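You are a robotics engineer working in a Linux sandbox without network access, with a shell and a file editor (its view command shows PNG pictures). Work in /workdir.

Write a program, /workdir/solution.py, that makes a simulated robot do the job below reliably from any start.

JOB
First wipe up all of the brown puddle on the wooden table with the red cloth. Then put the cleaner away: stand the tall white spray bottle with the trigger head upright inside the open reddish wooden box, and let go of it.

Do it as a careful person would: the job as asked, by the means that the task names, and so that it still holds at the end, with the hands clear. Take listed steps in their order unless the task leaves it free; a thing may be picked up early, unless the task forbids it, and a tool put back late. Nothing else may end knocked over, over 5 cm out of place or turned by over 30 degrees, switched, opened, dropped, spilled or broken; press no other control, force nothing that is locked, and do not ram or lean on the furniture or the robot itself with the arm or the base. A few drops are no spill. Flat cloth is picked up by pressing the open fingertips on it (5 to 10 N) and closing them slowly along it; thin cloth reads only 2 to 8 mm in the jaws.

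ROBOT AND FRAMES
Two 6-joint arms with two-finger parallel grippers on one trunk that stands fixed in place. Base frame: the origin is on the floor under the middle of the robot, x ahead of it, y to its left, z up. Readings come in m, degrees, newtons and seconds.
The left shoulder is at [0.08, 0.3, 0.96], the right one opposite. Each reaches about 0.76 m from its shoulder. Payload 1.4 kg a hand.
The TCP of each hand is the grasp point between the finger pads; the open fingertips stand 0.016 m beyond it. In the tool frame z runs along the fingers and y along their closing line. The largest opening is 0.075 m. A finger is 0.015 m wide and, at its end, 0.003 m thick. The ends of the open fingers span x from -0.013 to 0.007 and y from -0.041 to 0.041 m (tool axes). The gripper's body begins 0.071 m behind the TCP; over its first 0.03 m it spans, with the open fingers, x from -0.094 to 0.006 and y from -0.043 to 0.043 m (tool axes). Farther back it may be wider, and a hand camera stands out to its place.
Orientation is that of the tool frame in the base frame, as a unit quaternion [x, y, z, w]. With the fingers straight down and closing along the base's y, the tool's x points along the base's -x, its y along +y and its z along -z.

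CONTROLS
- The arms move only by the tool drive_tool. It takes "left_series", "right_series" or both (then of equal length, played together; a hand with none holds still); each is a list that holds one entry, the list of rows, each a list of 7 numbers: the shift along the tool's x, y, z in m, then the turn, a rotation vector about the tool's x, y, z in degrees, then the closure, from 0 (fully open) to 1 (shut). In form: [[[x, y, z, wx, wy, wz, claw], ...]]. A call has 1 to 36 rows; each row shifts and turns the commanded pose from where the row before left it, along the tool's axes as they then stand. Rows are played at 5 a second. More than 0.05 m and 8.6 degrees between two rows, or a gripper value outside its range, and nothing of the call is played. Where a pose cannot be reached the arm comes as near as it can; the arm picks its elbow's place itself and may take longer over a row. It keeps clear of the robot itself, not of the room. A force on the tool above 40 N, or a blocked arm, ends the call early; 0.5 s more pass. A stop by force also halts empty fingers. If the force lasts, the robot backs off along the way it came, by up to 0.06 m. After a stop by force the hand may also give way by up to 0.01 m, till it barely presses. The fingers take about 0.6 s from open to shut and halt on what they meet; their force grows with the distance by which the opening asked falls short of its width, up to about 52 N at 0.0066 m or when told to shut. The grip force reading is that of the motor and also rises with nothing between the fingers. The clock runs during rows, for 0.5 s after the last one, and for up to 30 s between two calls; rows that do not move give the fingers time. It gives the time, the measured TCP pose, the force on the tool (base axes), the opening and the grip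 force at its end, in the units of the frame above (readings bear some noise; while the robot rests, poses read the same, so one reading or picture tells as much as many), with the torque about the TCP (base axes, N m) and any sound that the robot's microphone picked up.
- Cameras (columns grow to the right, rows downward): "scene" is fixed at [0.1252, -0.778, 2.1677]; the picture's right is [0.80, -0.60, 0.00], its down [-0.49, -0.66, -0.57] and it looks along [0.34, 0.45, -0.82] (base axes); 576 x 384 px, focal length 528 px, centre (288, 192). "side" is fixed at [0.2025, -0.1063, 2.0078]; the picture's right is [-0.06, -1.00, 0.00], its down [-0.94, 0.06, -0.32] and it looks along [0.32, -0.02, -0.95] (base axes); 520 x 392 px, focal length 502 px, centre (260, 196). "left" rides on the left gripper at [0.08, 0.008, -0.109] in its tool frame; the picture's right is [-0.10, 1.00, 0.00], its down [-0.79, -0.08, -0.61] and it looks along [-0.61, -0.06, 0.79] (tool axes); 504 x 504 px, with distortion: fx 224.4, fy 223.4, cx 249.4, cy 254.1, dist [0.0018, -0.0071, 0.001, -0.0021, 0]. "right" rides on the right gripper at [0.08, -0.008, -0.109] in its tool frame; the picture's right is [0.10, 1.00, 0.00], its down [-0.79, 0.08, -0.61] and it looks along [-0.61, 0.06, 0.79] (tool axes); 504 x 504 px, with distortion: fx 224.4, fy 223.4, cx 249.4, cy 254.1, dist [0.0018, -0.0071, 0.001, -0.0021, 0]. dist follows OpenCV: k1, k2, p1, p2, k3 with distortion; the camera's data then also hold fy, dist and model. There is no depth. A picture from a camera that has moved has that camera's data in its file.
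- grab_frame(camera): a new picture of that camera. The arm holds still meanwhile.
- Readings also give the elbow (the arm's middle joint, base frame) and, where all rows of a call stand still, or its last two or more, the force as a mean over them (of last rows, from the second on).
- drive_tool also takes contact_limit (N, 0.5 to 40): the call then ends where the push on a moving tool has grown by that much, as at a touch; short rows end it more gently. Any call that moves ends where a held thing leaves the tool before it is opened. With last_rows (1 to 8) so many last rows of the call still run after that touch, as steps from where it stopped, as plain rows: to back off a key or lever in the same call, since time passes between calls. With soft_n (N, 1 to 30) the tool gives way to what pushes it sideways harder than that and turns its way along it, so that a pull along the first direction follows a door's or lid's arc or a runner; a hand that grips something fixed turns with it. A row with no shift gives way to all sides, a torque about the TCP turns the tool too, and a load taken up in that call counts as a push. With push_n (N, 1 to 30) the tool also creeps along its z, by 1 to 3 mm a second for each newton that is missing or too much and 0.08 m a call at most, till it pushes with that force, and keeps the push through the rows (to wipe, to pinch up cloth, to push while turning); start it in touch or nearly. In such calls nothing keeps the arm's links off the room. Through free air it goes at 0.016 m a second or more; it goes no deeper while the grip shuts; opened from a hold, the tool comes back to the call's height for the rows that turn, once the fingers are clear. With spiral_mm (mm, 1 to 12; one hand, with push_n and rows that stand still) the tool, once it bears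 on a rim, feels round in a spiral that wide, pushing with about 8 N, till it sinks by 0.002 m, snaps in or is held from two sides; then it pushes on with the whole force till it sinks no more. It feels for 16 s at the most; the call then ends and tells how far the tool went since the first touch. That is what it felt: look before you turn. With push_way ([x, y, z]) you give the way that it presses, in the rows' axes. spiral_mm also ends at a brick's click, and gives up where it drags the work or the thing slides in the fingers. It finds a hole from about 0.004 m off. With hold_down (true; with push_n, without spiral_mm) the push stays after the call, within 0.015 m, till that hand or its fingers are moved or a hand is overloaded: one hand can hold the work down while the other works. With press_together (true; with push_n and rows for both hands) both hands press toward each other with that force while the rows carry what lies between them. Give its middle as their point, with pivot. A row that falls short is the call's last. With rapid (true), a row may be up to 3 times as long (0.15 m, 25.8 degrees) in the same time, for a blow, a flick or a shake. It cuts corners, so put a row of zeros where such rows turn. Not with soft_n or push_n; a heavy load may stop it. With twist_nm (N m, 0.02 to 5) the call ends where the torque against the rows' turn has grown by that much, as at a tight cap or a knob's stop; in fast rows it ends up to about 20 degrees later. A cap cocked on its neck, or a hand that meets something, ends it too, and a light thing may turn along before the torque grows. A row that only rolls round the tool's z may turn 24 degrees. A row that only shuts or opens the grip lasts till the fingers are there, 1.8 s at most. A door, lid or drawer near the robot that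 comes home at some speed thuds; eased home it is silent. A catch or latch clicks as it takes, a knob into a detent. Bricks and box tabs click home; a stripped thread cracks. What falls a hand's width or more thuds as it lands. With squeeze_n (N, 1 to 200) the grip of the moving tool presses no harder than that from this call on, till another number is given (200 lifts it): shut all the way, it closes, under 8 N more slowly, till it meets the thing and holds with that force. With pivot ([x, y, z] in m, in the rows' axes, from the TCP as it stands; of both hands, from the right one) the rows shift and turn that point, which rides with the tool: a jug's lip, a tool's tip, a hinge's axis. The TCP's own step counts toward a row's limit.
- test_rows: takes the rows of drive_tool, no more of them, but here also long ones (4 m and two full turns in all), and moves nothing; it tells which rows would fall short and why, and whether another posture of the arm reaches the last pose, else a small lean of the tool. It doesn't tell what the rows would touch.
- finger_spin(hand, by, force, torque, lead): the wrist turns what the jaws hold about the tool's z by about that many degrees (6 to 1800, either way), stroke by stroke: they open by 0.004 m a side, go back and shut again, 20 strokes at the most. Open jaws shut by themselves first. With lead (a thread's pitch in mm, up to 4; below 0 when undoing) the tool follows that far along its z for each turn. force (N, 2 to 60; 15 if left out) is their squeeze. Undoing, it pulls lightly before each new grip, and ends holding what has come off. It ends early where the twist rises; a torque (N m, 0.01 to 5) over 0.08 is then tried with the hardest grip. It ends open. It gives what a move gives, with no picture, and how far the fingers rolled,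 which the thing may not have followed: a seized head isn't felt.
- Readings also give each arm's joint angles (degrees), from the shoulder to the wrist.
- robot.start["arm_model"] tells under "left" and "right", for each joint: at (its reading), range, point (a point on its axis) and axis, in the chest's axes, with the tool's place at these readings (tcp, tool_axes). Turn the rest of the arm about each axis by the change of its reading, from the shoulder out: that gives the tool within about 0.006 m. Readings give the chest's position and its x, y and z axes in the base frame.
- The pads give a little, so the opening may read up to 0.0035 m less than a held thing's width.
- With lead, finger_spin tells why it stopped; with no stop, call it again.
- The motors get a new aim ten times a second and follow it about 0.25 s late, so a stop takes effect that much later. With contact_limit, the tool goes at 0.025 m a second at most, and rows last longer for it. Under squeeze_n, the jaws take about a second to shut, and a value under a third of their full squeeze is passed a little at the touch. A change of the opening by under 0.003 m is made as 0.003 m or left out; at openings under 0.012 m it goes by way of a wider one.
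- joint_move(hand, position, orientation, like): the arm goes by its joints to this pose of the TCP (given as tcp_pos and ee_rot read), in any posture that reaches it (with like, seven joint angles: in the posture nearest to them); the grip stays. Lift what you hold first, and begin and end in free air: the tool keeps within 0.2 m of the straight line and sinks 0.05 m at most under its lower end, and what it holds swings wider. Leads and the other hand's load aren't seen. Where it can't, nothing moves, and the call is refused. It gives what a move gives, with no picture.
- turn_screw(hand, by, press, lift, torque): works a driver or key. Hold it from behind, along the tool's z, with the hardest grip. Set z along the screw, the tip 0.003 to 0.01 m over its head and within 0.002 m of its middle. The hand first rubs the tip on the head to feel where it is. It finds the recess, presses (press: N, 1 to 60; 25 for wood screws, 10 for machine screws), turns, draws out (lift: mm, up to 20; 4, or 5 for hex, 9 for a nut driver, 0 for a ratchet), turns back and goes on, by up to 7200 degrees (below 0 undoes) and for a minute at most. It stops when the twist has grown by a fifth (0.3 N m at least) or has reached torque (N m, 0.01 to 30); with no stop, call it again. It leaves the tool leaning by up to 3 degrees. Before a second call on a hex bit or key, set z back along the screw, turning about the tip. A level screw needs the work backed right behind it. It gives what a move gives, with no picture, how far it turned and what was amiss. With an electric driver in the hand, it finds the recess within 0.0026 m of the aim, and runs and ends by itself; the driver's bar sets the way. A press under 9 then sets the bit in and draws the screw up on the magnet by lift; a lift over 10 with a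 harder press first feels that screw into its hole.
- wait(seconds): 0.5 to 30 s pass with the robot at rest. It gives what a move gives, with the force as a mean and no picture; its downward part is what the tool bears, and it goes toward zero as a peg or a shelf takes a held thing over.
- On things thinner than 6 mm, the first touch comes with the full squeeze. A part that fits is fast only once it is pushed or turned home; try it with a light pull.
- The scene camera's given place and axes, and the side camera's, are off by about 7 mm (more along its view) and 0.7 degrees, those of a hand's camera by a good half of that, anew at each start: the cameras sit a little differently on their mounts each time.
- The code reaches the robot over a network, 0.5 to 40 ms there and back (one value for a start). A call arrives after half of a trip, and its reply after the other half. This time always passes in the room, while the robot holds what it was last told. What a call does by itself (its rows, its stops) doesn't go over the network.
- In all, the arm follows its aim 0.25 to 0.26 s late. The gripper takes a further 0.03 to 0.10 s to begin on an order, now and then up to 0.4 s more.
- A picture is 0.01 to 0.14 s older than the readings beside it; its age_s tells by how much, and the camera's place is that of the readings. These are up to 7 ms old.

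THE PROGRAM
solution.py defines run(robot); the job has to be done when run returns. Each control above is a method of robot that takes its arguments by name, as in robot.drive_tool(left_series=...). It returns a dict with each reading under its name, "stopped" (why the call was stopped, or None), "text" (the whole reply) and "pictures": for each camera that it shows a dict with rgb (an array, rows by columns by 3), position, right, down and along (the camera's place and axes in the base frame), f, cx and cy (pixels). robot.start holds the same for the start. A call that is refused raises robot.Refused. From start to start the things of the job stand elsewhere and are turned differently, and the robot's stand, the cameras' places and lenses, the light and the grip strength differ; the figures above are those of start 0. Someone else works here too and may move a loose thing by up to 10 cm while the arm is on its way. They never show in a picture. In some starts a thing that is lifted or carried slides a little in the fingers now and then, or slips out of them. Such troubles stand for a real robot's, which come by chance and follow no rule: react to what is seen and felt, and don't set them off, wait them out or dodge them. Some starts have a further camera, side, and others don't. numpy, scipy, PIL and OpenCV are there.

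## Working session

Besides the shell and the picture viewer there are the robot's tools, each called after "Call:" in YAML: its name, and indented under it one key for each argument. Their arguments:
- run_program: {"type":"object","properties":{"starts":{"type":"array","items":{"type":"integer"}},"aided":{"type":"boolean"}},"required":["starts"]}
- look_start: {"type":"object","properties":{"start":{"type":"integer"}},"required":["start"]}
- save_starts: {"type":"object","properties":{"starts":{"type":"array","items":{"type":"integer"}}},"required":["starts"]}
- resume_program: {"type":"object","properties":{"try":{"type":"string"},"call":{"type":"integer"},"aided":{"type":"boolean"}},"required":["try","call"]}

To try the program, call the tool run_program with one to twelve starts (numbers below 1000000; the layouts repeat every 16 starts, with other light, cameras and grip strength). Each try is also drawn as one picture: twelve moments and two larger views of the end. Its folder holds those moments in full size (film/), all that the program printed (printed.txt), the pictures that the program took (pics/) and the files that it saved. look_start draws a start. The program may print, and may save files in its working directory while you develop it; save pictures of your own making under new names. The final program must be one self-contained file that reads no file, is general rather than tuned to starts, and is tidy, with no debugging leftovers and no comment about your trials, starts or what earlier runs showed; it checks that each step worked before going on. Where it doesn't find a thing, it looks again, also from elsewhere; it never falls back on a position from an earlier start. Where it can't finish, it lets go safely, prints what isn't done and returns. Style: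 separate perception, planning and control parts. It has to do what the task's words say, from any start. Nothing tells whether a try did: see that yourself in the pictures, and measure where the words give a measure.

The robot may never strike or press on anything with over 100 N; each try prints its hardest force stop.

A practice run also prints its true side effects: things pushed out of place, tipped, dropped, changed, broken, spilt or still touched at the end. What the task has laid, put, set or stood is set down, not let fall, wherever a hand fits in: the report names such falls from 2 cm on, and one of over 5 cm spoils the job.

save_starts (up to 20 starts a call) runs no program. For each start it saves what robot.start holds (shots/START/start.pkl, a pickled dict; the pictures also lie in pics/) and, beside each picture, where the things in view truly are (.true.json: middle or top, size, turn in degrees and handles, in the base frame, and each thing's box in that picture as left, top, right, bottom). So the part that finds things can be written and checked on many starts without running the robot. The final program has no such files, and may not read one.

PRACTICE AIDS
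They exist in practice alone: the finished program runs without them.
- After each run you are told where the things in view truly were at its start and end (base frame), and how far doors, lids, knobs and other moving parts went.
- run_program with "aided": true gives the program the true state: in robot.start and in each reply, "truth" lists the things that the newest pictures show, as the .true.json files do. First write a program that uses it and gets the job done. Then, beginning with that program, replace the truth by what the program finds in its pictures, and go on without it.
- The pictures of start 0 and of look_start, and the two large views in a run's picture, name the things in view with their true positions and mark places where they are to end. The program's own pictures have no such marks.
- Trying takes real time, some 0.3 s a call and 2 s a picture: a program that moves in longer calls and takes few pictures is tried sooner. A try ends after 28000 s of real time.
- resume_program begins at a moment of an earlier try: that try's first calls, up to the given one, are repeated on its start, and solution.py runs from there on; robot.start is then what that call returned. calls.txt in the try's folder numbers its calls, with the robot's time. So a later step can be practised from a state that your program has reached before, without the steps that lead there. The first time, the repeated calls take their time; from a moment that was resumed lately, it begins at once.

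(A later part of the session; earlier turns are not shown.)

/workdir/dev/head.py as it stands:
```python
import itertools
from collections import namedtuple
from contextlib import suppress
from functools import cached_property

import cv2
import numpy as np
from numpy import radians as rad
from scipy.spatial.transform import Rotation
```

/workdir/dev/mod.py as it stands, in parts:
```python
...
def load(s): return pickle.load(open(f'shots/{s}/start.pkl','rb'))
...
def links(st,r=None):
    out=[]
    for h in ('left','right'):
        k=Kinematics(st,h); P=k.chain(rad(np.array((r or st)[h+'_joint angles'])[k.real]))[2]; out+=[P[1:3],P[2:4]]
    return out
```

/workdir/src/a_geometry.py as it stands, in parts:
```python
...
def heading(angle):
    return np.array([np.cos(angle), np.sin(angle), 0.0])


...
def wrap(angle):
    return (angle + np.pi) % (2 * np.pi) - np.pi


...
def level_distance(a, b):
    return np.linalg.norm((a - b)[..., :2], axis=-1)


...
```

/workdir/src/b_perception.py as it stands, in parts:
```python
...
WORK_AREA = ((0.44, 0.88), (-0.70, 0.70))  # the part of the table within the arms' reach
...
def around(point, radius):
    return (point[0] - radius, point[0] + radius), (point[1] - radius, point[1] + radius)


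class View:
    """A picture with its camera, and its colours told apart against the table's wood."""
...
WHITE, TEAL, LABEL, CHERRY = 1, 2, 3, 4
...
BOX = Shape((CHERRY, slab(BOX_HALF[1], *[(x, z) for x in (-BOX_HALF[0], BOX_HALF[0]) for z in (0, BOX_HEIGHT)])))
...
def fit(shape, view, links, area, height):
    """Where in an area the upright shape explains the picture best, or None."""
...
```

```bash
cd /workdir && cat dev/ed.py dev/rec.py dev/wrap.py dev/res.sh dev/mod.py dev/carry.py dev/tfit.py; ls runs | tail -20; ls dev
```

```text
def sub(f,a,b):
    f='/workdir/src/'+f; s=open(f).read(); assert s.count(a)==1,(f,a,s.count(a)); open(f,'w').write(s.replace(a,b))
def cut(f,a,b,new):
    f='/workdir/src/'+f; s=open(f).read(); i=s.index(a); j=s.index(b,i) if b else len(s); open(f,'w').write(s[:i]+new+s[j:])
G,P,L,C,J='a_geometry.py','b_perception.py','c_planning.py','d_control.py','e_job.py'
# ---- development only: records every call
import pickle
def _t(r,names):
    return [f"|{t['name'][:4]} {t['centre']} y{t.get('yaw')} t{t.get('tilt')}" for t in r.get('truth') or [] if t['name'] in names]
class Rec:
    def __init__(s,robot):
        s.r=robot; s.start=robot.start; s.Refused=robot.Refused; s.log=[('start',{},robot.start)]
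    def __getattr__(s,name):
        def f(**k):
            r=getattr(s.r,name)(**k); s.log.append((name,k,r if name=='grab_frame' else {a:b for a,b in r.items() if a!='pictures'}))
            if name!='grab_frame':
                h=k.get('hand') or ('left' if 'left_series' in k else 'right'); R=Rotation.from_quat(r[h+'_ee_rot']).as_matrix()
                dbg(f"#{len(s.log)-1} t={r['time']} {name[0]}{h[0]}{len(k.get(h+'_series',[[]])[0])}",np.array(r[h+'_tcp_pos']),'az%.0f ti%.0f'%(np.degrees(bearing(R[:,2])),np.degrees(np.arccos(-R[2,2]))),'Fz',r[h+'_wrist_force'][2],'w',r[h+'_grip_width'],round(r[h+'_gripper_force']),*_t(r,('spray bottle',) if h=='right' else ('solvent cloth',)),r['stopped'] or '',*[l for l in r['text'].split('\n') if 'sound' in l or 'heard' in l])
            else:
                dbg(f"#{len(s.log)-1} look",k['camera'],*_t(r,('spray bottle','cherry box','solvent cloth')))
            return r
        return f
    def truth(s,name):
        for _,_,r in s.log[::-1]:
            for t in r.get('truth') or []:
                if t['name']==name: return t
    def save(s):
        pickle.dump(s.log,open('log.pkl','wb'))
def dbg(*a):
    with open('dbg.txt','a') as f: print(*a,file=f)
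np.set_printoptions(precision=3,suppress=True,linewidth=170)

# ---- development only
_run=run
def _spy(name,fmt):
    f=globals()[name]
    def g(*a,**k):
        r=f(*a,**k); dbg('   ',name,fmt(r,*a)); return r
    globals()[name]=g
_s=lambda r:None if r is None else f"{r.position} yaw {np.degrees(r.yaw):.0f} m {r.match:.2f} {r.axis[:2]}"
_spy('fit',lambda r,sh,*a:('bottle ' if sh is BOTTLE else 'box ')+str(_s(r)))
_spy('find_collar',lambda r,*a:_s(r))
_spy('find_patch',lambda r,v,c,*a:(c,None if r is None else (round(len(r)*CELL**2*1e4),r.mean(0))))
_spy('bare_share',lambda r,*a:r)
_spy('pinch_point',lambda r,*a:r)
_spy('room_in',lambda r,*a:'') if False else None
_spy('choose_spot',lambda r,k,b,n,s:(r[0],round(np.degrees(r[1])),'room %.3f'%room_in(b,r[0],r[1]+n)))
_spy('choose_approach',lambda r,k,b:('psi',round(np.degrees(r[0]-k.outward(b.position))),'noz',round(np.degrees(wrap(b.yaw-r[0]))),r[1]))
def run(robot):
    robot=Rec(robot)
    if NOSIDE: robot.start=dict(robot.start,pictures={k:v for k,v in robot.start['pictures'].items() if k!='side'})
    if ONLY=='bottle': Wiping.attempt=lambda s:None
    if ONLY=='wipe': Stowing.attempt=lambda s:None
    try: _run(robot)
    finally: robot.save()
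#!/bin/bash
# res.sh file : source + rec + experiment
cd /workdir; dev/build.sh final; cat dev/rec.py $1 >> solution.py
import glob,sys,pickle,json
for f in ['dev/head.py']+sorted(glob.glob('src/[ab]_*.py')): exec(open(f).read())
from PIL import Image
np.set_printoptions(precision=3,suppress=True,linewidth=170)
def load(s): return pickle.load(open(f'shots/{s}/start.pkl','rb'))
def truth(s):
    out={}
    for f in glob.glob(f'shots/{s%16}/pics/*.true.json'): out.update({t['name']:t for t in json.load(open(f))['things']})
    return out
def btruth(b):
    a=rad(b['yaw']+180); return at_height(np.array(b['centre'])-0.0035*heading(a),b['centre'][2]-0.135),a
def overlay(view,shape,p,R,img=None,col=(255,0,255)):
    img=view.rgb.copy() if img is None else img; m=shape.draw(view,p,R)
    e=(cv2.morphologyEx(m,cv2.MORPH_GRADIENT,np.ones((2,2),np.uint8))>0); img[e]=col; return img
def links(st,r=None):
    out=[]
    for h in ('left','right'):
        k=Kinematics(st,h); P=k.chain(rad(np.array((r or st)[h+'_joint angles'])[k.real]))[2]; out+=[P[1:3],P[2:4]]
    return out
# summary of the carries of a run: slack events, slides, leans
import sys,glob,pickle,numpy as np
for d in sorted(glob.glob(f'runs/{sys.argv[1]}_start*')):
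    log=pickle.load(open(d+'/log.pkl','rb')); out=[]; z0=None; last=None
    for i,(n,k,r) in enumerate(log):
        if n not in ('joint_move','drive_tool') or not (k.get('hand')=='right' or 'right_series' in k): continue
        b=[t for t in r.get('truth') or [] if t['name']=='spray bottle']
        if not b: continue
        b=b[0]; w=r['right_grip_width']; F=r['right_gripper_force']; rel=r['right_tcp_pos'][2]-b['centre'][2]
        if z0 is None:
            if w<0.04 and F>20: z0=rel; prev=rel; out.append(f"\n   grip#{i} w{w} h{r['right_tcp_pos'][2]:.3f}"); tilt=0; top=0
            continue
        h=b['centre'][2]-1.015; top=max(top,h)
        if n=='joint_move':
            tilt=max(tilt,b['tilt'])
            if F<20 or abs(rel-prev)>0.004: out.append(f"[#{i} h{h*100:.1f} slid{(rel-z0)*1000:.0f} F{F:.0f} w{w} t{b['tilt']}]")
            prev=rel
        else:
            out.append(f"(d#{i} h{h*100:.1f} t{b['tilt']} w{w})")
        if w>0.04 or w<0.01: out.append(f"top{top*100:.1f} maxtilt{tilt}"); z0=None
    print(d[5:],*out)
exec(open('dev/mod.py').read())
import time
from multiprocessing import Pool
cv2.setNumThreads(1)
def one(s):
    st=load(s); t=truth(s); out=[]
    for cn in ('scene','side'):
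        v=View(st['pictures'][cn]); t0=time.time()
        b=fit(BOTTLE,v,links(st),WORK_AREA,0.88); p,a=btruth(t['spray bottle'])
        x=fit(BOX,v,links(st),WORK_AREA,0.88); tb=t['cherry box']
        out.append([*(b.position-p)[:2],np.degrees(wrap(b.yaw-a)),b.match,*(x.position-tb['centre'])[:2],np.degrees(wrap(2*(x.yaw-rad(tb['yaw']))))/2,x.match,time.time()-t0])
    return out
if __name__=='__main__':
    S=range(76)
    R=np.array(Pool(2).map(one,S))
    for i,cn in enumerate(('scene','side')):
        r=R[:,i]; print(cn,'abs pct 50/90/100'); print(np.percentile(abs(r),[0,50,90,100],axis=0))
        print('box-bottle',np.percentile(np.linalg.norm(r[:,:2]-r[:,4:6],axis=1),[50,90,100]))
        for s in S:
            e=r[s]
            if np.hypot(*e[:2])>0.045 or abs(e[2])>12 or e[3]<0.45 or np.hypot(*e[4:6])>0.045 or abs(e[6])>4 or e[7]<0.5: print(s,e)
028_start26
028_start28
028_start29
028_start30
028_start31
029_start25
030_start25
031_start25
032_start32
032_start33
032_start34
032_start35
032_start36
032_start37
032_start38
032_start39
032_start40
032_start41
032_start42
032_start43
build.sh
cam.py
carry.py
cues.py
cues2.py
data.py
defl.py
dry.py
e1.py
e10.py
e2.py
e3.py
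e4.py
e5.py
e6.py
e7.py
e7base.py
e8.py
e9.py
e9base.py
ed.py
gr.py
head.py
hist.py
kin.py
kin0.py
lib.py
mod.py
montage.py
r1.py
r2.py
r3.py
reach.py
rec.py
res.sh
resid.py
shapefit.py
shapefit2.py
sheet.py
short.sh
stats.py
tfit.py
tneck.py
tpatch.py
vpatch.py
wrap.py
zoom.py
```

```bash
cd /workdir && grep -n "" runs/032_start39/dbg.txt | sed -n '30,130p' | cut -c1-190
```

```text
30:#22 t=63.6 dl7 [0.688 0.154 0.947] az-13 ti47 Fz -2.3 w 0.0021 54 |solv [0.695, 0.193, 0.892] yNone tNone 
31:#23 t=71.8 dl36 [0.657 0.202 0.911] az-11 ti39 Fz 4.0 w 0.0021 54 |solv [0.695, 0.227, 0.888] yNone tNone 
32:#24 t=79.5 dl36 [0.616 0.323 0.912] az2 ti36 Fz -0.6 w 0.0021 54 |solv [0.653, 0.293, 0.89] yNone tNone 
33:#25 t=80.4 dl2 [0.624 0.325 0.936] az2 ti38 Fz -2.4 w 0.0021 54 |solv [0.659, 0.296, 0.899] yNone tNone 
34:#26 t=85.6 dl23 [0.627 0.047 0.914] az-23 ti41 Fz 2.6 w 0.0021 54 |solv [0.659, 0.095, 0.888] yNone tNone 
35:#27 t=88.9 dl8 [0.625 0.045 0.915] az-24 ti40 Fz -0.9 w 0.075 0 |solv [0.659, 0.096, 0.888] yNone tNone 
36:#28 t=90.5 dl5 [0.553 0.078 1.01 ] az-24 ti34 Fz 0.1 w 0.075 0 |solv [0.659, 0.095, 0.887] yNone tNone 
37:#29 t=94.0 dl15 [0.583 0.249 1.035] az-5 ti41 Fz 1.6 w 0.075 0 |solv [0.659, 0.095, 0.887] yNone tNone 
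38:#30 look left |solv [0.659, 0.095, 0.887] yNone tNone |spra [0.626, -0.153, 1.015] y7.0 t0 |cher [0.728, -0.373, 0.915] y106.0 t0
39:    find_patch ('puddle', None)
40:    bare_share 0.9892082810401917
41:#31 t=97.6 dl15 [0.313 0.299 1.022] az1 ti20 Fz 1.7 w 0.075 0 |solv [0.659, 0.095, 0.887] yNone tNone 
42:#32 look scene |solv [0.659, 0.095, 0.887] yNone tNone |spra [0.626, -0.153, 1.015] y7.0 t0 |cher [0.728, -0.373, 0.915] y106.0 t0
43:    fit bottle [ 0.614 -0.138  0.88 ] yaw -172 m 0.91 [0. 0.]
44:    fit box [ 0.718 -0.362  0.88 ] yaw -74 m 0.95 [0. 0.]
45:    choose_approach ('psi', -9, 'noz', -180, 0.075)
46:#33 t=99.6 dr4 [ 0.311 -0.3    1.02 ] az-0 ti20 Fz -0.4 w 0.075 0 |spra [0.626, -0.153, 1.015] y7.0 t0 
47:#34 t=102.5 dr12 [ 0.441 -0.162  1.1  ] az7 ti90 Fz 3.7 w 0.075 0 |spra [0.626, -0.153, 1.015] y7.0 t0 
48:#35 look right |solv [0.659, 0.095, 0.887] yNone tNone |spra [0.626, -0.153, 1.015] y7.0 t0 |cher [0.728, -0.373, 0.915] y106.0 t0
49:    find_collar [ 0.617 -0.153  1.121] yaw -173 m 0.81 [-0.018 -0.07 ]
50:#36 t=104.5 dr6 [ 0.519 -0.166  1.09 ] az7 ti90 Fz -0.5 w 0.075 0 |spra [0.626, -0.153, 1.015] y7.0 t0 
51:#37 look right |solv [0.659, 0.095, 0.887] yNone tNone |spra [0.626, -0.153, 1.015] y7.0 t0 |cher [0.728, -0.373, 0.915] y106.0 t0
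52:    find_collar [ 0.61  -0.156  1.113] yaw -173 m 0.87 [-0.053 -0.074]
53:#38 t=106.4 dr6 [ 0.562 -0.162  1.083] az7 ti89 Fz -0.6 w 0.075 0 |spra [0.626, -0.153, 1.015] y7.0 t0 
54:#39 look right |solv [0.659, 0.095, 0.887] yNone tNone |spra [0.626, -0.153, 1.015] y7.0 t0 |cher [0.728, -0.373, 0.915] y106.0 t0
55:    find_collar [ 0.612 -0.156  1.111] yaw -173 m 0.86 [-0.051 -0.072]
56:#40 t=108.4 dr7 [ 0.614 -0.154  1.087] az7 ti91 Fz -0.8 w 0.075 0 |spra [0.626, -0.153, 1.015] y7.0 t0 
57:#41 t=111.2 dr8 [ 0.615 -0.154  1.085] az7 ti90 Fz 0.2 w 0.0301 53 |spra [0.626, -0.153, 1.015] y7.0 t0 
58:#42 look scene |solv [0.659, 0.095, 0.887] yNone tNone |spra [0.626, -0.153, 1.015] y7.0 t0 |cher [0.728, -0.373, 0.915] y106.0 t0
59:    fit bottle [ 0.612 -0.136  0.88 ] yaw -171 m 0.90 [0. 0.]
60:#43 look scene |solv [0.659, 0.095, 0.887] yNone tNone |spra [0.626, -0.153, 1.015] y7.0 t0 |cher [0.728, -0.373, 0.915] y106.0 t0
61:    fit box [ 0.718 -0.362  0.88 ] yaw -74 m 0.95 [0. 0.]
62:    choose_spot (array([ 0.718, -0.382,  0.905]), -7, 'room 0.054')
63:#44 t=112.9 jr0 [ 0.615 -0.155  1.086] az7 ti90 Fz -3.4 w 0.0301 52 |spra [0.626, -0.153, 1.015] y7.0 t0 
64:#45 t=113.6 jr0 [ 0.616 -0.155  1.087] az7 ti90 Fz -0.4 w 0.0301 54 |spra [0.626, -0.153, 1.015] y7.0 t0 
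65:#46 t=114.3 jr0 [ 0.616 -0.155  1.088] az7 ti91 Fz -3.8 w 0.0301 54 |spra [0.626, -0.154, 1.015] y7.0 t0 
66:#47 t=115.1 jr0 [ 0.616 -0.155  1.088] az7 ti91 Fz -5.3 w 0.0301 53 |spra [0.626, -0.154, 1.015] y7.0 t0 
67:#48 t=115.8 jr0 [ 0.616 -0.156  1.089] az7 ti91 Fz -5.2 w 0.0301 53 |spra [0.626, -0.154, 1.015] y7.0 t0 
68:#49 t=116.5 jr0 [ 0.616 -0.155  1.09 ] az7 ti91 Fz -7.5 w 0.0301 53 |spra [0.626, -0.154, 1.015] y7.0 t0 
69:#50 t=117.3 jr0 [ 0.616 -0.155  1.091] az7 ti90 Fz -9.2 w 0.0301 53 |spra [0.626, -0.154, 1.016] y7.0 t1 
70:#51 t=118.0 jr0 [ 0.618 -0.155  1.092] az7 ti88 Fz -11.7 w 0.0301 52 |spra [0.625, -0.154, 1.017] y7.0 t2 
71:#52 t=118.8 jr0 [ 0.618 -0.155  1.096] az7 ti88 Fz -12.4 w 0.0301 53 |spra [0.625, -0.154, 1.02] y7.0 t3 
72:#53 t=119.5 jr0 [ 0.62  -0.154  1.104] az7 ti88 Fz -11.5 w 0.0301 53 |spra [0.626, -0.153, 1.028] y7.0 t4 
73:#54 t=120.8 jr0 [ 0.616 -0.155  1.165] az7 ti94 Fz -5.7 w 0.0238 55 |spra [0.619, -0.151, 1.015] y9.0 t1 
74:#55 t=121.5 jr0 [ 0.616 -0.155  1.166] az8 ti93 Fz -9.2 w 0.0238 54 |spra [0.615, -0.152, 1.016] y9.0 t2 
75:#56 t=122.3 jr0 [ 0.615 -0.155  1.167] az8 ti91 Fz -11.6 w 0.0238 54 |spra [0.61, -0.154, 1.017] y9.0 t3 
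76:#57 t=123.0 jr0 [ 0.615 -0.155  1.172] az8 ti90 Fz -12.3 w 0.0238 54 |spra [0.607, -0.155, 1.022] y9.0 t4 
77:#58 t=123.8 jr0 [ 0.615 -0.154  1.186] az8 ti90 Fz -9.0 w 0.0238 54 |spra [0.608, -0.154, 1.035] y9.0 t4 
78:#59 t=124.5 jr0 [ 0.615 -0.156  1.197] az7 ti90 Fz -12.8 w 0.0238 54 |spra [0.608, -0.154, 1.046] y9.0 t4 
79:#60 t=125.3 jr0 [ 0.616 -0.155  1.208] az8 ti90 Fz -11.6 w 0.0238 55 |spra [0.608, -0.154, 1.057] y9.0 t4 
80:#61 t=126.1 jr0 [ 0.615 -0.155  1.22 ] az8 ti90 Fz -12.2 w 0.0238 54 |spra [0.608, -0.154, 1.07] y9.0 t4 
81:#62 t=126.8 jr0 [ 0.615 -0.155  1.23 ] az8 ti90 Fz -14.5 w 0.0238 54 |spra [0.608, -0.154, 1.079] y9.0 t4 
82:#63 t=127.6 jr0 [ 0.616 -0.156  1.242] az7 ti90 Fz -16.0 w 0.0238 54 |spra [0.609, -0.154, 1.093] y9.0 t4 
83:#64 t=128.4 jr0 [ 0.628 -0.18   1.241] az6 ti90 Fz -12.6 w 0.0238 54 |spra [0.62, -0.177, 1.091] y7.0 t4 
84:#65 t=129.1 jr0 [ 0.639 -0.206  1.241] az4 ti90 Fz -11.3 w 0.0238 54 |spra [0.631, -0.203, 1.091] y5.0 t5 
85:#66 t=129.9 jr0 [ 0.651 -0.231  1.243] az2 ti90 Fz -13.3 w 0.0238 55 |spra [0.644, -0.228, 1.093] y3.0 t4 
86:#67 t=130.6 jr0 [ 0.663 -0.256  1.243] az1 ti90 Fz -15.6 w 0.0238 54 |spra [0.656, -0.252, 1.093] y2.0 t4 
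87:#68 t=131.4 jr0 [ 0.674 -0.281  1.244] az-1 ti90 Fz -9.7 w 0.0238 54 |spra [0.668, -0.275, 1.094] y0.0 t4 
88:#69 t=132.2 jr0 [ 0.686 -0.307  1.244] az-2 ti90 Fz -15.4 w 0.0238 54 |spra [0.68, -0.301, 1.094] y-1.0 t4 
89:#70 t=133.0 jr0 [ 0.698 -0.331  1.245] az-4 ti90 Fz -8.6 w 0.0238 54 |spra [0.692, -0.325, 1.094] y-3.0 t4 
90:#71 t=133.8 jr0 [ 0.706 -0.356  1.244] az-6 ti90 Fz -6.0 w 0.0238 53 |spra [0.7, -0.35, 1.092] y-5.0 t5 
91:#72 t=134.6 jr0 [ 0.705 -0.38   1.246] az-7 ti90 Fz -3.0 w 0.0238 54 |spra [0.698, -0.373, 1.093] y-6.0 t5 
92:#73 look scene |solv [0.659, 0.095, 0.887] yNone tNone |spra [0.698, -0.373, 1.093] y-6.0 t5 |cher [0.728, -0.373, 0.915] y106.0 t0
93:    fit box [ 0.717 -0.362  0.88 ] yaw -75 m 0.77 [0. 0.]
94:#74 t=139.7 dr22 [ 0.72  -0.381  1.173] az-7 ti102 Fz 7.2 w 0.0238 54 |spra [0.734, -0.378, 1.027] y-6.0 t4 
95:#75 t=141.1 dr4 [ 0.723 -0.383  1.172] az-7 ti90 Fz -6.3 w 0.0239 55 |spra [0.723, -0.377, 1.026] y-6.0 t2 
96:#76 look scene |solv [0.659, 0.095, 0.887] yNone tNone |spra [0.723, -0.377, 1.026] y-6.0 t2 |cher [0.728, -0.373, 0.915] y106.0 t0
97:    fit bottle [ 0.718 -0.37   0.893] yaw 173 m 0.57 [0. 0.]
98:    choose_spot (array([ 0.717, -0.374,  0.905]), -6, 'room 0.055')
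99:#77 t=142.7 jr0 [ 0.723 -0.383  1.173] az-7 ti90 Fz -5.7 w 0.0238 54 |spra [0.723, -0.377, 1.026] y-6.0 t2 
100:#78 t=143.4 jr0 [ 0.723 -0.382  1.174] az-7 ti91 Fz -0.4 w 0.0238 54 |spra [0.723, -0.377, 1.026] y-6.0 t2 
101:#79 t=144.1 jr0 [ 0.723 -0.383  1.175] az-7 ti91 Fz -5.1 w 0.0238 54 |spra [0.723, -0.377, 1.026] y-6.0 t2 
102:#80 t=144.9 jr0 [ 0.723 -0.383  1.176] az-7 ti91 Fz -6.1 w 0.0238 55 |spra [0.723, -0.377, 1.026] y-6.0 t2 
103:#81 t=145.6 jr0 [ 0.723 -0.384  1.176] az-7 ti91 Fz -4.1 w 0.0238 54 |spra [0.723, -0.377, 1.026] y-6.0 t2 
104:#82 t=146.3 jr0 [ 0.723 -0.382  1.177] az-7 ti91 Fz -7.8 w 0.0238 54 |spra [0.723, -0.377, 1.026] y-6.0 t2 
105:#83 t=147.1 jr0 [ 0.723 -0.382  1.178] az-7 ti91 Fz -8.8 w 0.0238 54 |spra [0.723, -0.377, 1.026] y-6.0 t2 
106:#84 t=147.8 jr0 [ 0.722 -0.382  1.184] az-7 ti90 Fz -15.0 w 0.0238 54 |spra [0.72, -0.377, 1.032] y-6.0 t3 
107:#85 t=148.6 jr0 [ 0.721 -0.382  1.196] az-7 ti90 Fz -13.1 w 0.0238 54 |spra [0.72, -0.377, 1.044] y-6.0 t3 
108:#86 t=149.4 jr0 [ 0.721 -0.382  1.209] az-7 ti90 Fz -12.7 w 0.0238 53 |spra [0.72, -0.377, 1.057] y-6.0 t3 
109:#87 t=150.2 jr0 [ 0.722 -0.382  1.217] az-7 ti90 Fz -16.5 w 0.0238 54 |spra [0.719, -0.377, 1.065] y-6.0 t3 
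110:#88 t=151.0 jr0 [ 0.718 -0.382  1.225] az-7 ti90 Fz -5.0 w 0.0238 54 |spra [0.714, -0.376, 1.071] y-6.0 t3 
111:#89 t=151.7 jr0 [ 0.716 -0.382  1.222] az-7 ti89 Fz -5.5 w 0.0238 54 |spra [0.709, -0.376, 1.068] y-6.0 t4 
112:#90 t=152.5 jr0 [ 0.713 -0.377  1.226] az-7 ti88 Fz 2.5 w 0.0238 54 |spra [0.705, -0.374, 1.072] y-6.0 t4 
113:#91 look scene |solv [0.659, 0.095, 0.887] yNone tNone |spra [0.705, -0.374, 1.072] y-6.0 t4 |cher [0.728, -0.373, 0.915] y106.0 t0
114:    fit box [ 0.717 -0.362  0.88 ] yaw -75 m 0.75 [0. 0.]
115:#92 t=157.6 dr22 [ 0.72  -0.377  1.173] az-7 ti102 Fz 5.7 w 0.0238 54 |spra [0.736, -0.376, 1.028] y-6.0 t5 
116:#93 t=158.9 dr4 [ 0.722 -0.376  1.172] az-7 ti91 Fz -4.1 w 0.0239 54 |spra [0.723, -0.374, 1.026] y-6.0 t2 
117:#94 look scene |solv [0.659, 0.095, 0.887] yNone tNone |spra [0.723, -0.374, 1.026] y-6.0 t2 |cher [0.728, -0.373, 0.915] y106.0 t0
118:    fit bottle [ 0.718 -0.367  0.893] yaw 172 m 0.59 [0. 0.]
119:    choose_spot (array([ 0.716, -0.369,  0.905]), -6, 'room 0.055')
120:#95 t=160.4 jr0 [ 0.722 -0.378  1.173] az-7 ti90 Fz 2.2 w 0.0239 54 |spra [0.723, -0.374, 1.026] y-6.0 t2 
121:#96 t=161.1 jr0 [ 0.722 -0.376  1.174] az-7 ti90 Fz -2.5 w 0.0238 54 |spra [0.723, -0.374, 1.026] y-6.0 t2 
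122:#97 t=161.9 jr0 [ 0.722 -0.376  1.175] az-7 ti90 Fz -6.9 w 0.0238 54 |spra [0.723, -0.374, 1.026] y-6.0 t2 
123:#98 t=162.6 jr0 [ 0.722 -0.377  1.176] az-7 ti91 Fz 0.8 w 0.0238 54 |spra [0.723, -0.374, 1.026] y-6.0 t2 
124:#99 t=163.3 jr0 [ 0.721 -0.376  1.177] az-7 ti91 Fz -2.8 w 0.0238 54 |spra [0.723, -0.374, 1.026] y-6.0 t2 
125:#100 t=164.1 jr0 [ 0.722 -0.376  1.177] az-7 ti91 Fz -7.9 w 0.0238 53 |spra [0.723, -0.374, 1.026] y-6.0 t2 
126:#101 t=164.8 jr0 [ 0.722 -0.376  1.178] az-7 ti91 Fz -5.2 w 0.0238 54 |spra [0.723, -0.374, 1.026] y-6.0 t2 
127:#102 t=165.6 jr0 [ 0.72  -0.377  1.184] az-7 ti90 Fz -9.4 w 0.0238 54 |spra [0.719, -0.374, 1.032] y-6.0 t2 
128:#103 t=166.4 jr0 [ 0.72  -0.376  1.197] az-7 ti90 Fz -14.1 w 0.0238 54 |spra [0.719, -0.373, 1.045] y-6.0 t2 
129:#104 t=167.1 jr0 [ 0.72  -0.377  1.208] az-7 ti90 Fz -13.6 w 0.0238 54 |spra [0.719, -0.373, 1.056] y-6.0 t2 
130:#105 t=167.9 jr0 [ 0.72  -0.377  1.222] az-7 ti90 Fz -15.3 w 0.0238 54 |spra [0.719, -0.373, 1.069] y-6.0 t2 
```

```bash
cd /workdir && cat runs/032_start32/printed.txt; grep -n "" runs/032_start32/dbg.txt | grep -v " jr0 " | sed -n '30,100p' | cut -c1-220
```

```text
Setback in standing the bottle in the box: the bottle doesn't come to stand on the box's floor.
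The job is done.
31:#23 t=69.0 dl36 [0.648 0.148 0.908] az-16 ti39 Fz 5.2 w 0.0023 52 |solv [0.68, 0.154, 0.887] yNone tNone 
32:#24 t=76.8 dl36 [0.619 0.271 0.909] az-4 ti36 Fz -2.0 w 0.0023 52 |solv [0.65, 0.249, 0.888] yNone tNone 
33:#25 t=77.7 dl2 [0.626 0.274 0.936] az-4 ti38 Fz -2.6 w 0.0023 52 |solv [0.655, 0.251, 0.897] yNone tNone 
34:#26 t=82.7 dl22 [ 0.62  -0.001  0.918] az-28 ti43 Fz -0.6 w 0.0023 52 |solv [0.647, 0.03, 0.888] yNone tNone 
35:#27 t=85.1 dl8 [ 0.62  -0.002  0.912] az-29 ti43 Fz 0.2 w 0.0751 0 |solv [0.654, 0.039, 0.888] yNone tNone 
36:#28 t=86.8 dl5 [0.536 0.044 1.018] az-29 ti35 Fz -5.0 w 0.0751 0 |solv [0.654, 0.039, 0.888] yNone tNone 
37:#29 t=90.4 dl15 [0.578 0.2   1.035] az-11 ti41 Fz 2.1 w 0.0751 0 |solv [0.654, 0.039, 0.888] yNone tNone 
38:#30 look left |solv [0.654, 0.039, 0.888] yNone tNone |spra [0.527, -0.082, 1.015] y-26.0 t0 |cher [0.596, -0.454, 0.915] y-89.0 t0
39:    find_patch ('puddle', None)
40:    bare_share 0.994866669178009
41:#31 t=94.0 dl15 [0.313 0.301 1.021] az1 ti20 Fz 4.3 w 0.0751 0 |solv [0.654, 0.039, 0.888] yNone tNone 
42:#32 look scene |solv [0.654, 0.039, 0.888] yNone tNone |spra [0.527, -0.082, 1.015] y-26.0 t0 |cher [0.596, -0.454, 0.915] y-89.0 t0
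43:    fit bottle [ 0.53  -0.084  0.88 ] yaw 153 m 0.71 [0. 0.]
44:    fit box [ 0.594 -0.452  0.88 ] yaw -88 m 0.94 [0. 0.]
45:    choose_approach ('psi', 38, 'noz', 90, 0.05)
46:#33 t=96.2 dr4 [ 0.311 -0.3    1.02 ] az0 ti20 Fz 1.5 w 0.0499 0 |spra [0.527, -0.082, 1.015] y-26.0 t0 
47:#34 t=99.3 dr12 [ 0.451 -0.239  1.1  ] az63 ti90 Fz 2.2 w 0.0499 0 |spra [0.527, -0.082, 1.015] y-26.0 t0 
48:#35 look right |solv [0.654, 0.039, 0.888] yNone tNone |spra [0.527, -0.082, 1.015] y-26.0 t0 |cher [0.596, -0.454, 0.915] y-89.0 t0
49:    find_collar [ 0.523 -0.087  1.097] yaw 153 m 0.81 [0.002 0.003]
50:#36 t=101.4 dr6 [ 0.477 -0.173  1.069] az63 ti90 Fz 0.9 w 0.0499 0 |spra [0.527, -0.082, 1.015] y-26.0 t0 
51:#37 look right |solv [0.654, 0.039, 0.888] yNone tNone |spra [0.527, -0.082, 1.015] y-26.0 t0 |cher [0.596, -0.454, 0.915] y-89.0 t0
52:    find_collar [ 0.521 -0.09   1.098] yaw 153 m 0.89 [-0.012 -0.018]
53:#38 t=103.3 dr6 [ 0.498 -0.132  1.071] az63 ti90 Fz -0.5 w 0.0499 0 |spra [0.527, -0.082, 1.015] y-26.0 t0 
54:#39 look right |solv [0.654, 0.039, 0.888] yNone tNone |spra [0.527, -0.082, 1.015] y-26.0 t0 |cher [0.596, -0.454, 0.915] y-89.0 t0
55:    find_collar [ 0.523 -0.089  1.099] yaw 153 m 0.88 [-0.011 -0.025]
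56:#40 t=105.4 dr7 [ 0.523 -0.086  1.072] az63 ti90 Fz -1.0 w 0.0499 0 |spra [0.527, -0.082, 1.015] y-26.0 t0 
57:#41 t=108.1 dr8 [ 0.523 -0.086  1.072] az63 ti90 Fz 1.0 w 0.031 52 |spra [0.527, -0.082, 1.015] y-26.0 t0 
58:#42 look scene |solv [0.654, 0.039, 0.888] yNone tNone |spra [0.527, -0.082, 1.015] y-26.0 t0 |cher [0.596, -0.454, 0.915] y-89.0 t0
59:    fit bottle None
60:#43 look scene |solv [0.654, 0.039, 0.888] yNone tNone |spra [0.527, -0.082, 1.015] y-26.0 t0 |cher [0.596, -0.454, 0.915] y-89.0 t0
61:    fit box [ 0.596 -0.454  0.88 ] yaw -88 m 0.94 [0. 0.]
62:    choose_spot (array([ 0.589, -0.459,  0.893]), 23, 'room 0.038')
96:#77 look scene |solv [0.654, 0.039, 0.888] yNone tNone |spra [0.596, -0.453, 1.167] y-66.0 t2 |cher [0.596, -0.454, 0.915] y-89.0 t0
97:    fit box [ 0.486 -0.58   0.88 ] yaw 150 m 0.45 [0. 0.]
98:    choose_spot (array([ 0.479, -0.585,  0.893]), -9, 'room 0.054')
107:#86 look scene |solv [0.654, 0.039, 0.888] yNone tNone |spra [0.489, -0.588, 1.155] y-98.0 t3 |cher [0.596, -0.454, 0.915] y-89.0 t0
108:    fit box [ 0.592 -0.454  0.88 ] yaw -90 m 0.30 [0. 0.]
109:    choose_spot (array([ 0.585, -0.459,  0.893]), 23, 'room 0.038')
118:#95 look scene |solv [0.654, 0.039, 0.888] yNone tNone |spra [0.591, -0.457, 1.166] y-67.0 t2 |cher [0.596, -0.454, 0.915] y-89.0 t0
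119:    fit box [ 0.491 -0.58   0.88 ] yaw 150 m 0.41 [0. 0.]
120:    choose_spot (array([ 0.484, -0.585,  0.893]), -9, 'room 0.054')
129:#104 look scene |solv [0.654, 0.039, 0.888] yNone tNone |spra [0.496, -0.588, 1.156] y-98.0 t3 |cher [0.596, -0.454, 0.915] y-89.0 t0
130:    fit box [ 0.592 -0.454  0.88 ] yaw -90 m 0.27 [0. 0.]
150:#124 t=175.1 dr24 [ 0.524 -0.086  1.074] az63 ti90 Fz -0.9 w 0.031 52 |spra [0.527, -0.081, 1.015] y-27.0 t1 
151:#125 t=176.4 dr4 [ 0.524 -0.086  1.072] az63 ti90 Fz 2.1 w 0.031 52 |spra [0.526, -0.081, 1.015] y-26.0 t1 
152:#126 t=180.0 dr10 [ 0.524 -0.086  1.072] az63 ti90 Fz -0.6 w 0.0502 0 |spra [0.525, -0.082, 1.015] y-26.0 t0 
153:#127 t=183.6 dr15 [ 0.472 -0.19   1.071] az63 ti90 Fz 1.3 w 0.0502 0 |spra [0.525, -0.082, 1.015] y-26.0 t0 
154:#128 t=186.5 dr12 [ 0.308 -0.298  1.018] az1 ti20 Fz -4.1 w 0.0502 0 |spra [0.525, -0.082, 1.015] y-26.0 t0 
155:#129 look scene |solv [0.654, 0.039, 0.888] yNone tNone |spra [0.525, -0.082, 1.015] y-26.0 t0 |cher [0.596, -0.454, 0.915] y-89.0 t0
156:    fit bottle [ 0.53  -0.084  0.88 ] yaw 155 m 0.71 [0. 0.]
157:    fit box [ 0.594 -0.452  0.88 ] yaw -88 m 0.94 [0. 0.]
158:    choose_approach ('psi', 40, 'noz', 90, 0.05)
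159:#130 t=188.5 dr4 [ 0.308 -0.298  1.019] az1 ti20 Fz -3.3 w 0.0502 0 |spra [0.525, -0.082, 1.015] y-26.0 t0 
160:#131 t=191.4 dr12 [ 0.454 -0.241  1.099] az64 ti90 Fz 2.0 w 0.0502 0 |spra [0.525, -0.082, 1.015] y-26.0 t0 
161:#132 look right |solv [0.654, 0.039, 0.888] yNone tNone |spra [0.525, -0.082, 1.015] y-26.0 t0 |cher [0.596, -0.454, 0.915] y-89.0 t0
162:    find_collar [ 0.523 -0.083  1.097] yaw 154 m 0.85 [0.008 0.018]
163:#133 t=193.5 dr6 [ 0.479 -0.17   1.071] az64 ti90 Fz -0.4 w 0.0502 0 |spra [0.525, -0.082, 1.015] y-26.0 t0 
164:#134 look right |solv [0.654, 0.039, 0.888] yNone tNone |spra [0.525, -0.082, 1.015] y-26.0 t0 |cher [0.596, -0.454, 0.915] y-89.0 t0
165:    find_collar [ 0.52  -0.089  1.097] yaw 154 m 0.89 [-0.009 -0.007]
166:#135 t=195.4 dr6 [ 0.497 -0.131  1.07 ] az65 ti90 Fz -0.5 w 0.0502 0 |spra [0.525, -0.082, 1.015] y-26.0 t0 
167:#136 look right |solv [0.654, 0.039, 0.888] yNone tNone |spra [0.525, -0.082, 1.015] y-26.0 t0 |cher [0.596, -0.454, 0.915] y-89.0 t0
168:    find_collar [ 0.521 -0.09   1.098] yaw 154 m 0.90 [-0.015 -0.028]
169:#137 t=197.4 dr7 [ 0.518 -0.087  1.071] az64 ti90 Fz -1.0 w 0.0502 0 |spra [0.525, -0.082, 1.015] y-26.0 t0 
170:#138 t=200.1 dr8 [ 0.521 -0.088  1.071] az64 ti90 Fz 0.0 w 0.0307 52 |spra [0.525, -0.082, 1.015] y-26.0 t0 
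171:#139 look scene |solv [0.654, 0.039, 0.888] yNone tNone |spra [0.525, -0.082, 1.015] y-26.0 t0 |cher [0.596, -0.454, 0.915] y-89.0 t0
172:    fit bottle [ 0.532 -0.081  0.88 ] yaw 154 m 0.15 [0. 0.]
173:#140 look scene |solv [0.654, 0.039, 0.888] yNone tNone |spra [0.525, -0.082, 1.015] y-26.0 t0 |cher [0.596, -0.454, 0.915] y-89.0 t0
174:    fit box [ 0.596 -0.454  0.88 ] yaw -88 m 0.94 [0. 0.]
175:    choose_spot (array([ 0.585, -0.463,  0.892]), 23, 'room 0.037')
209:#174 look scene |solv [0.654, 0.039, 0.888] yNone tNone |spra [0.593, -0.456, 1.166] y-67.0 t2 |cher [0.596, -0.454, 0.915] y-89.0 t0
210:    fit box [ 0.597 -0.452  0.88 ] yaw -88 m 0.30 [0. 0.]
```

```bash
cd /workdir && cat > dev/tbox.py <<'E'
exec(open('dev/mod.py').read())
from multiprocessing import Pool
cv2.setNumThreads(1)
_ev=evidence
def variant(name):
    global evidence
    def ev(view,links):
        m=_ev(view,links); c=view.colours
        if name=='n': m[CHERRY]=1.1*c['box']-0.9*c['wood']-0.1
        if name=='m': m[CHERRY]=1.2*c['box']-0.8*c['wood']-0.2+0.15*c['grey']
        return m
    evidence=ev
def one(d):
    log=pickle.load(open(d+'/log.pkl','rb')); st=log[0][2]; out=[]; rng=np.random.default_rng(1)
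    if 'pictures' not in st: return out
    ref={}
    for i,(n,k,r) in enumerate(log):
        if n=='grab_frame' and k['camera'] in('side','scene') and log[i-1][0]=='joint_move' and log[i-1][1]['hand']=='right' and r['right_grip_width']<0.04:
            cam=k['camera']; variant('o')
            if cam not in ref: ref[cam]=fit(BOX,View(st['pictures'][cam]),links(st),WORK_AREA,0.88)
            v=View(r['pictures'][cam]); row=[]
            a=rng.uniform(0,7); off=rng.uniform(0.03,0.1)*heading(a)
            for name in 'onm':
                variant(name)
                for o in (0*off,off):
                    f=fit(BOX,v,links(st,r),around(ref[cam].position+o,0.13),0.88)
                    row+=[9,9,0] if f is None else [level_distance(f.position,ref[cam].position),abs(np.degrees(wrap(2*(f.yaw-ref[cam].yaw))/2)),f.match]
            out.append((d,i,cam,row))
    return out
if __name__=='__main__':
    D=[d for d in sorted(glob.glob('runs/0[23]*_start*')) if glob.glob(d+'/log.pkl')]
    R=sum(Pool(2).map(one,D),[]); A=np.array([r[3] for r in R]); print(len(R))
    print(np.percentile(A,[0,50,90,100],axis=0))
    for r in R:
        if max(r[3][::3])>0.015: print(r[:3],np.array(r[3]))
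E
time python dev/tbox.py
```

```text
multiprocessing.pool.RemoteTraceback: 
"""
Traceback (most recent call last):
  File "/workdir/dev/tbox.py", line 18, in one
    if n=='grab_frame' and k['camera'] in('side','scene') and log[i-1][0]=='joint_move' and log[i-1][1]['hand']=='right' and r['right_grip_width']<0.04:
                                                                                                                             ~^^^^^^^^^^^^^^^^^^^^
KeyError: 'right_grip_width'
"""

The above exception was the direct cause of the following exception:

Traceback (most recent call last):
  File "/workdir/dev/tbox.py", line 32, in <module>
    R=sum(Pool(2).map(one,D),[]); A=np.array([r[3] for r in R]); print(len(R))
          ~~~~~~~~~~~^^^^^^^
KeyError: 'right_grip_width'

real	0m0.394s
user	0m0.447s
sys	0m0.126s
```

```bash
cd /workdir && sed -i "s/and r\['right_grip_width'\]<0.04/and log[i-1][2]['right_grip_width']<0.04/; s/links(st,r)/links(st,log[i-1][2])/" dev/tbox.py && time python dev/tbox.py
```

```text
multiprocessing.pool.RemoteTraceback: 
"""
Traceback (most recent call last):
  File "/workdir/dev/tbox.py", line 20, in one
    if cam not in ref: ref[cam]=fit(BOX,View(st['pictures'][cam]),links(st),WORK_AREA,0.88)
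                                             ~~~~~~~~~~~~~~^^^^^
KeyError: 'side'
"""

The above exception was the direct cause of the following exception:

Traceback (most recent call last):
  File "/workdir/dev/tbox.py", line 32, in <module>
    R=sum(Pool(2).map(one,D),[]); A=np.array([r[3] for r in R]); print(len(R))
          ~~~~~~~~~~~^^^^^^^
KeyError: 'side'

real	0m9.388s
user	0m17.012s
sys	0m0.248s
```

```bash
cd /workdir && sed -i "s/            cam=k\['camera'\]; variant('o')/            cam=k['camera']; variant('o')\n            if cam not in st['pictures']: continue/" dev/tbox.py && time python dev/tbox.py
```

```text
33
[[ 0.     0.     0.271  0.     0.     0.274  0.     0.     0.242  0.     0.     0.348  0.     0.     0.362  0.     0.     0.364]
 [ 0.001  0.     0.672  0.002  1.5    0.673  0.001  0.     0.746  0.001  0.     0.745  0.001  0.     0.745  0.001  0.     0.744]
 [ 0.008  1.5    0.825  0.008  1.5    0.825  0.008  1.5    0.866  0.008  1.5    0.865  0.007  1.5    0.864  0.008  1.5    0.863]
 [ 0.169 58.5    0.913  0.169 58.5    0.914  0.031 54.     0.952  0.014  4.5    0.951  0.014  4.5    0.949  0.014  4.5    0.942]]
('runs/032_start32', 77, 'scene') [ 0.169 58.5    0.451  0.169 58.5    0.452  0.     0.     0.459  0.     0.     0.461  0.002  0.     0.461  0.002  1.5    0.455]
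('runs/032_start32', 104, 'scene') [ 0.003  1.5    0.271  0.003  1.5    0.274  0.031 54.     0.242  0.002  0.     0.348  0.003  1.5    0.362  0.002  1.5    0.364]
('runs/032_start32', 174, 'scene') [ 0.003  0.     0.304  0.164 58.5    0.396  0.002  0.     0.434  0.001  0.     0.435  0.002  0.     0.437  0.001  0.     0.438]
real	0m9.223s
user	0m16.674s
sys	0m0.283s
```

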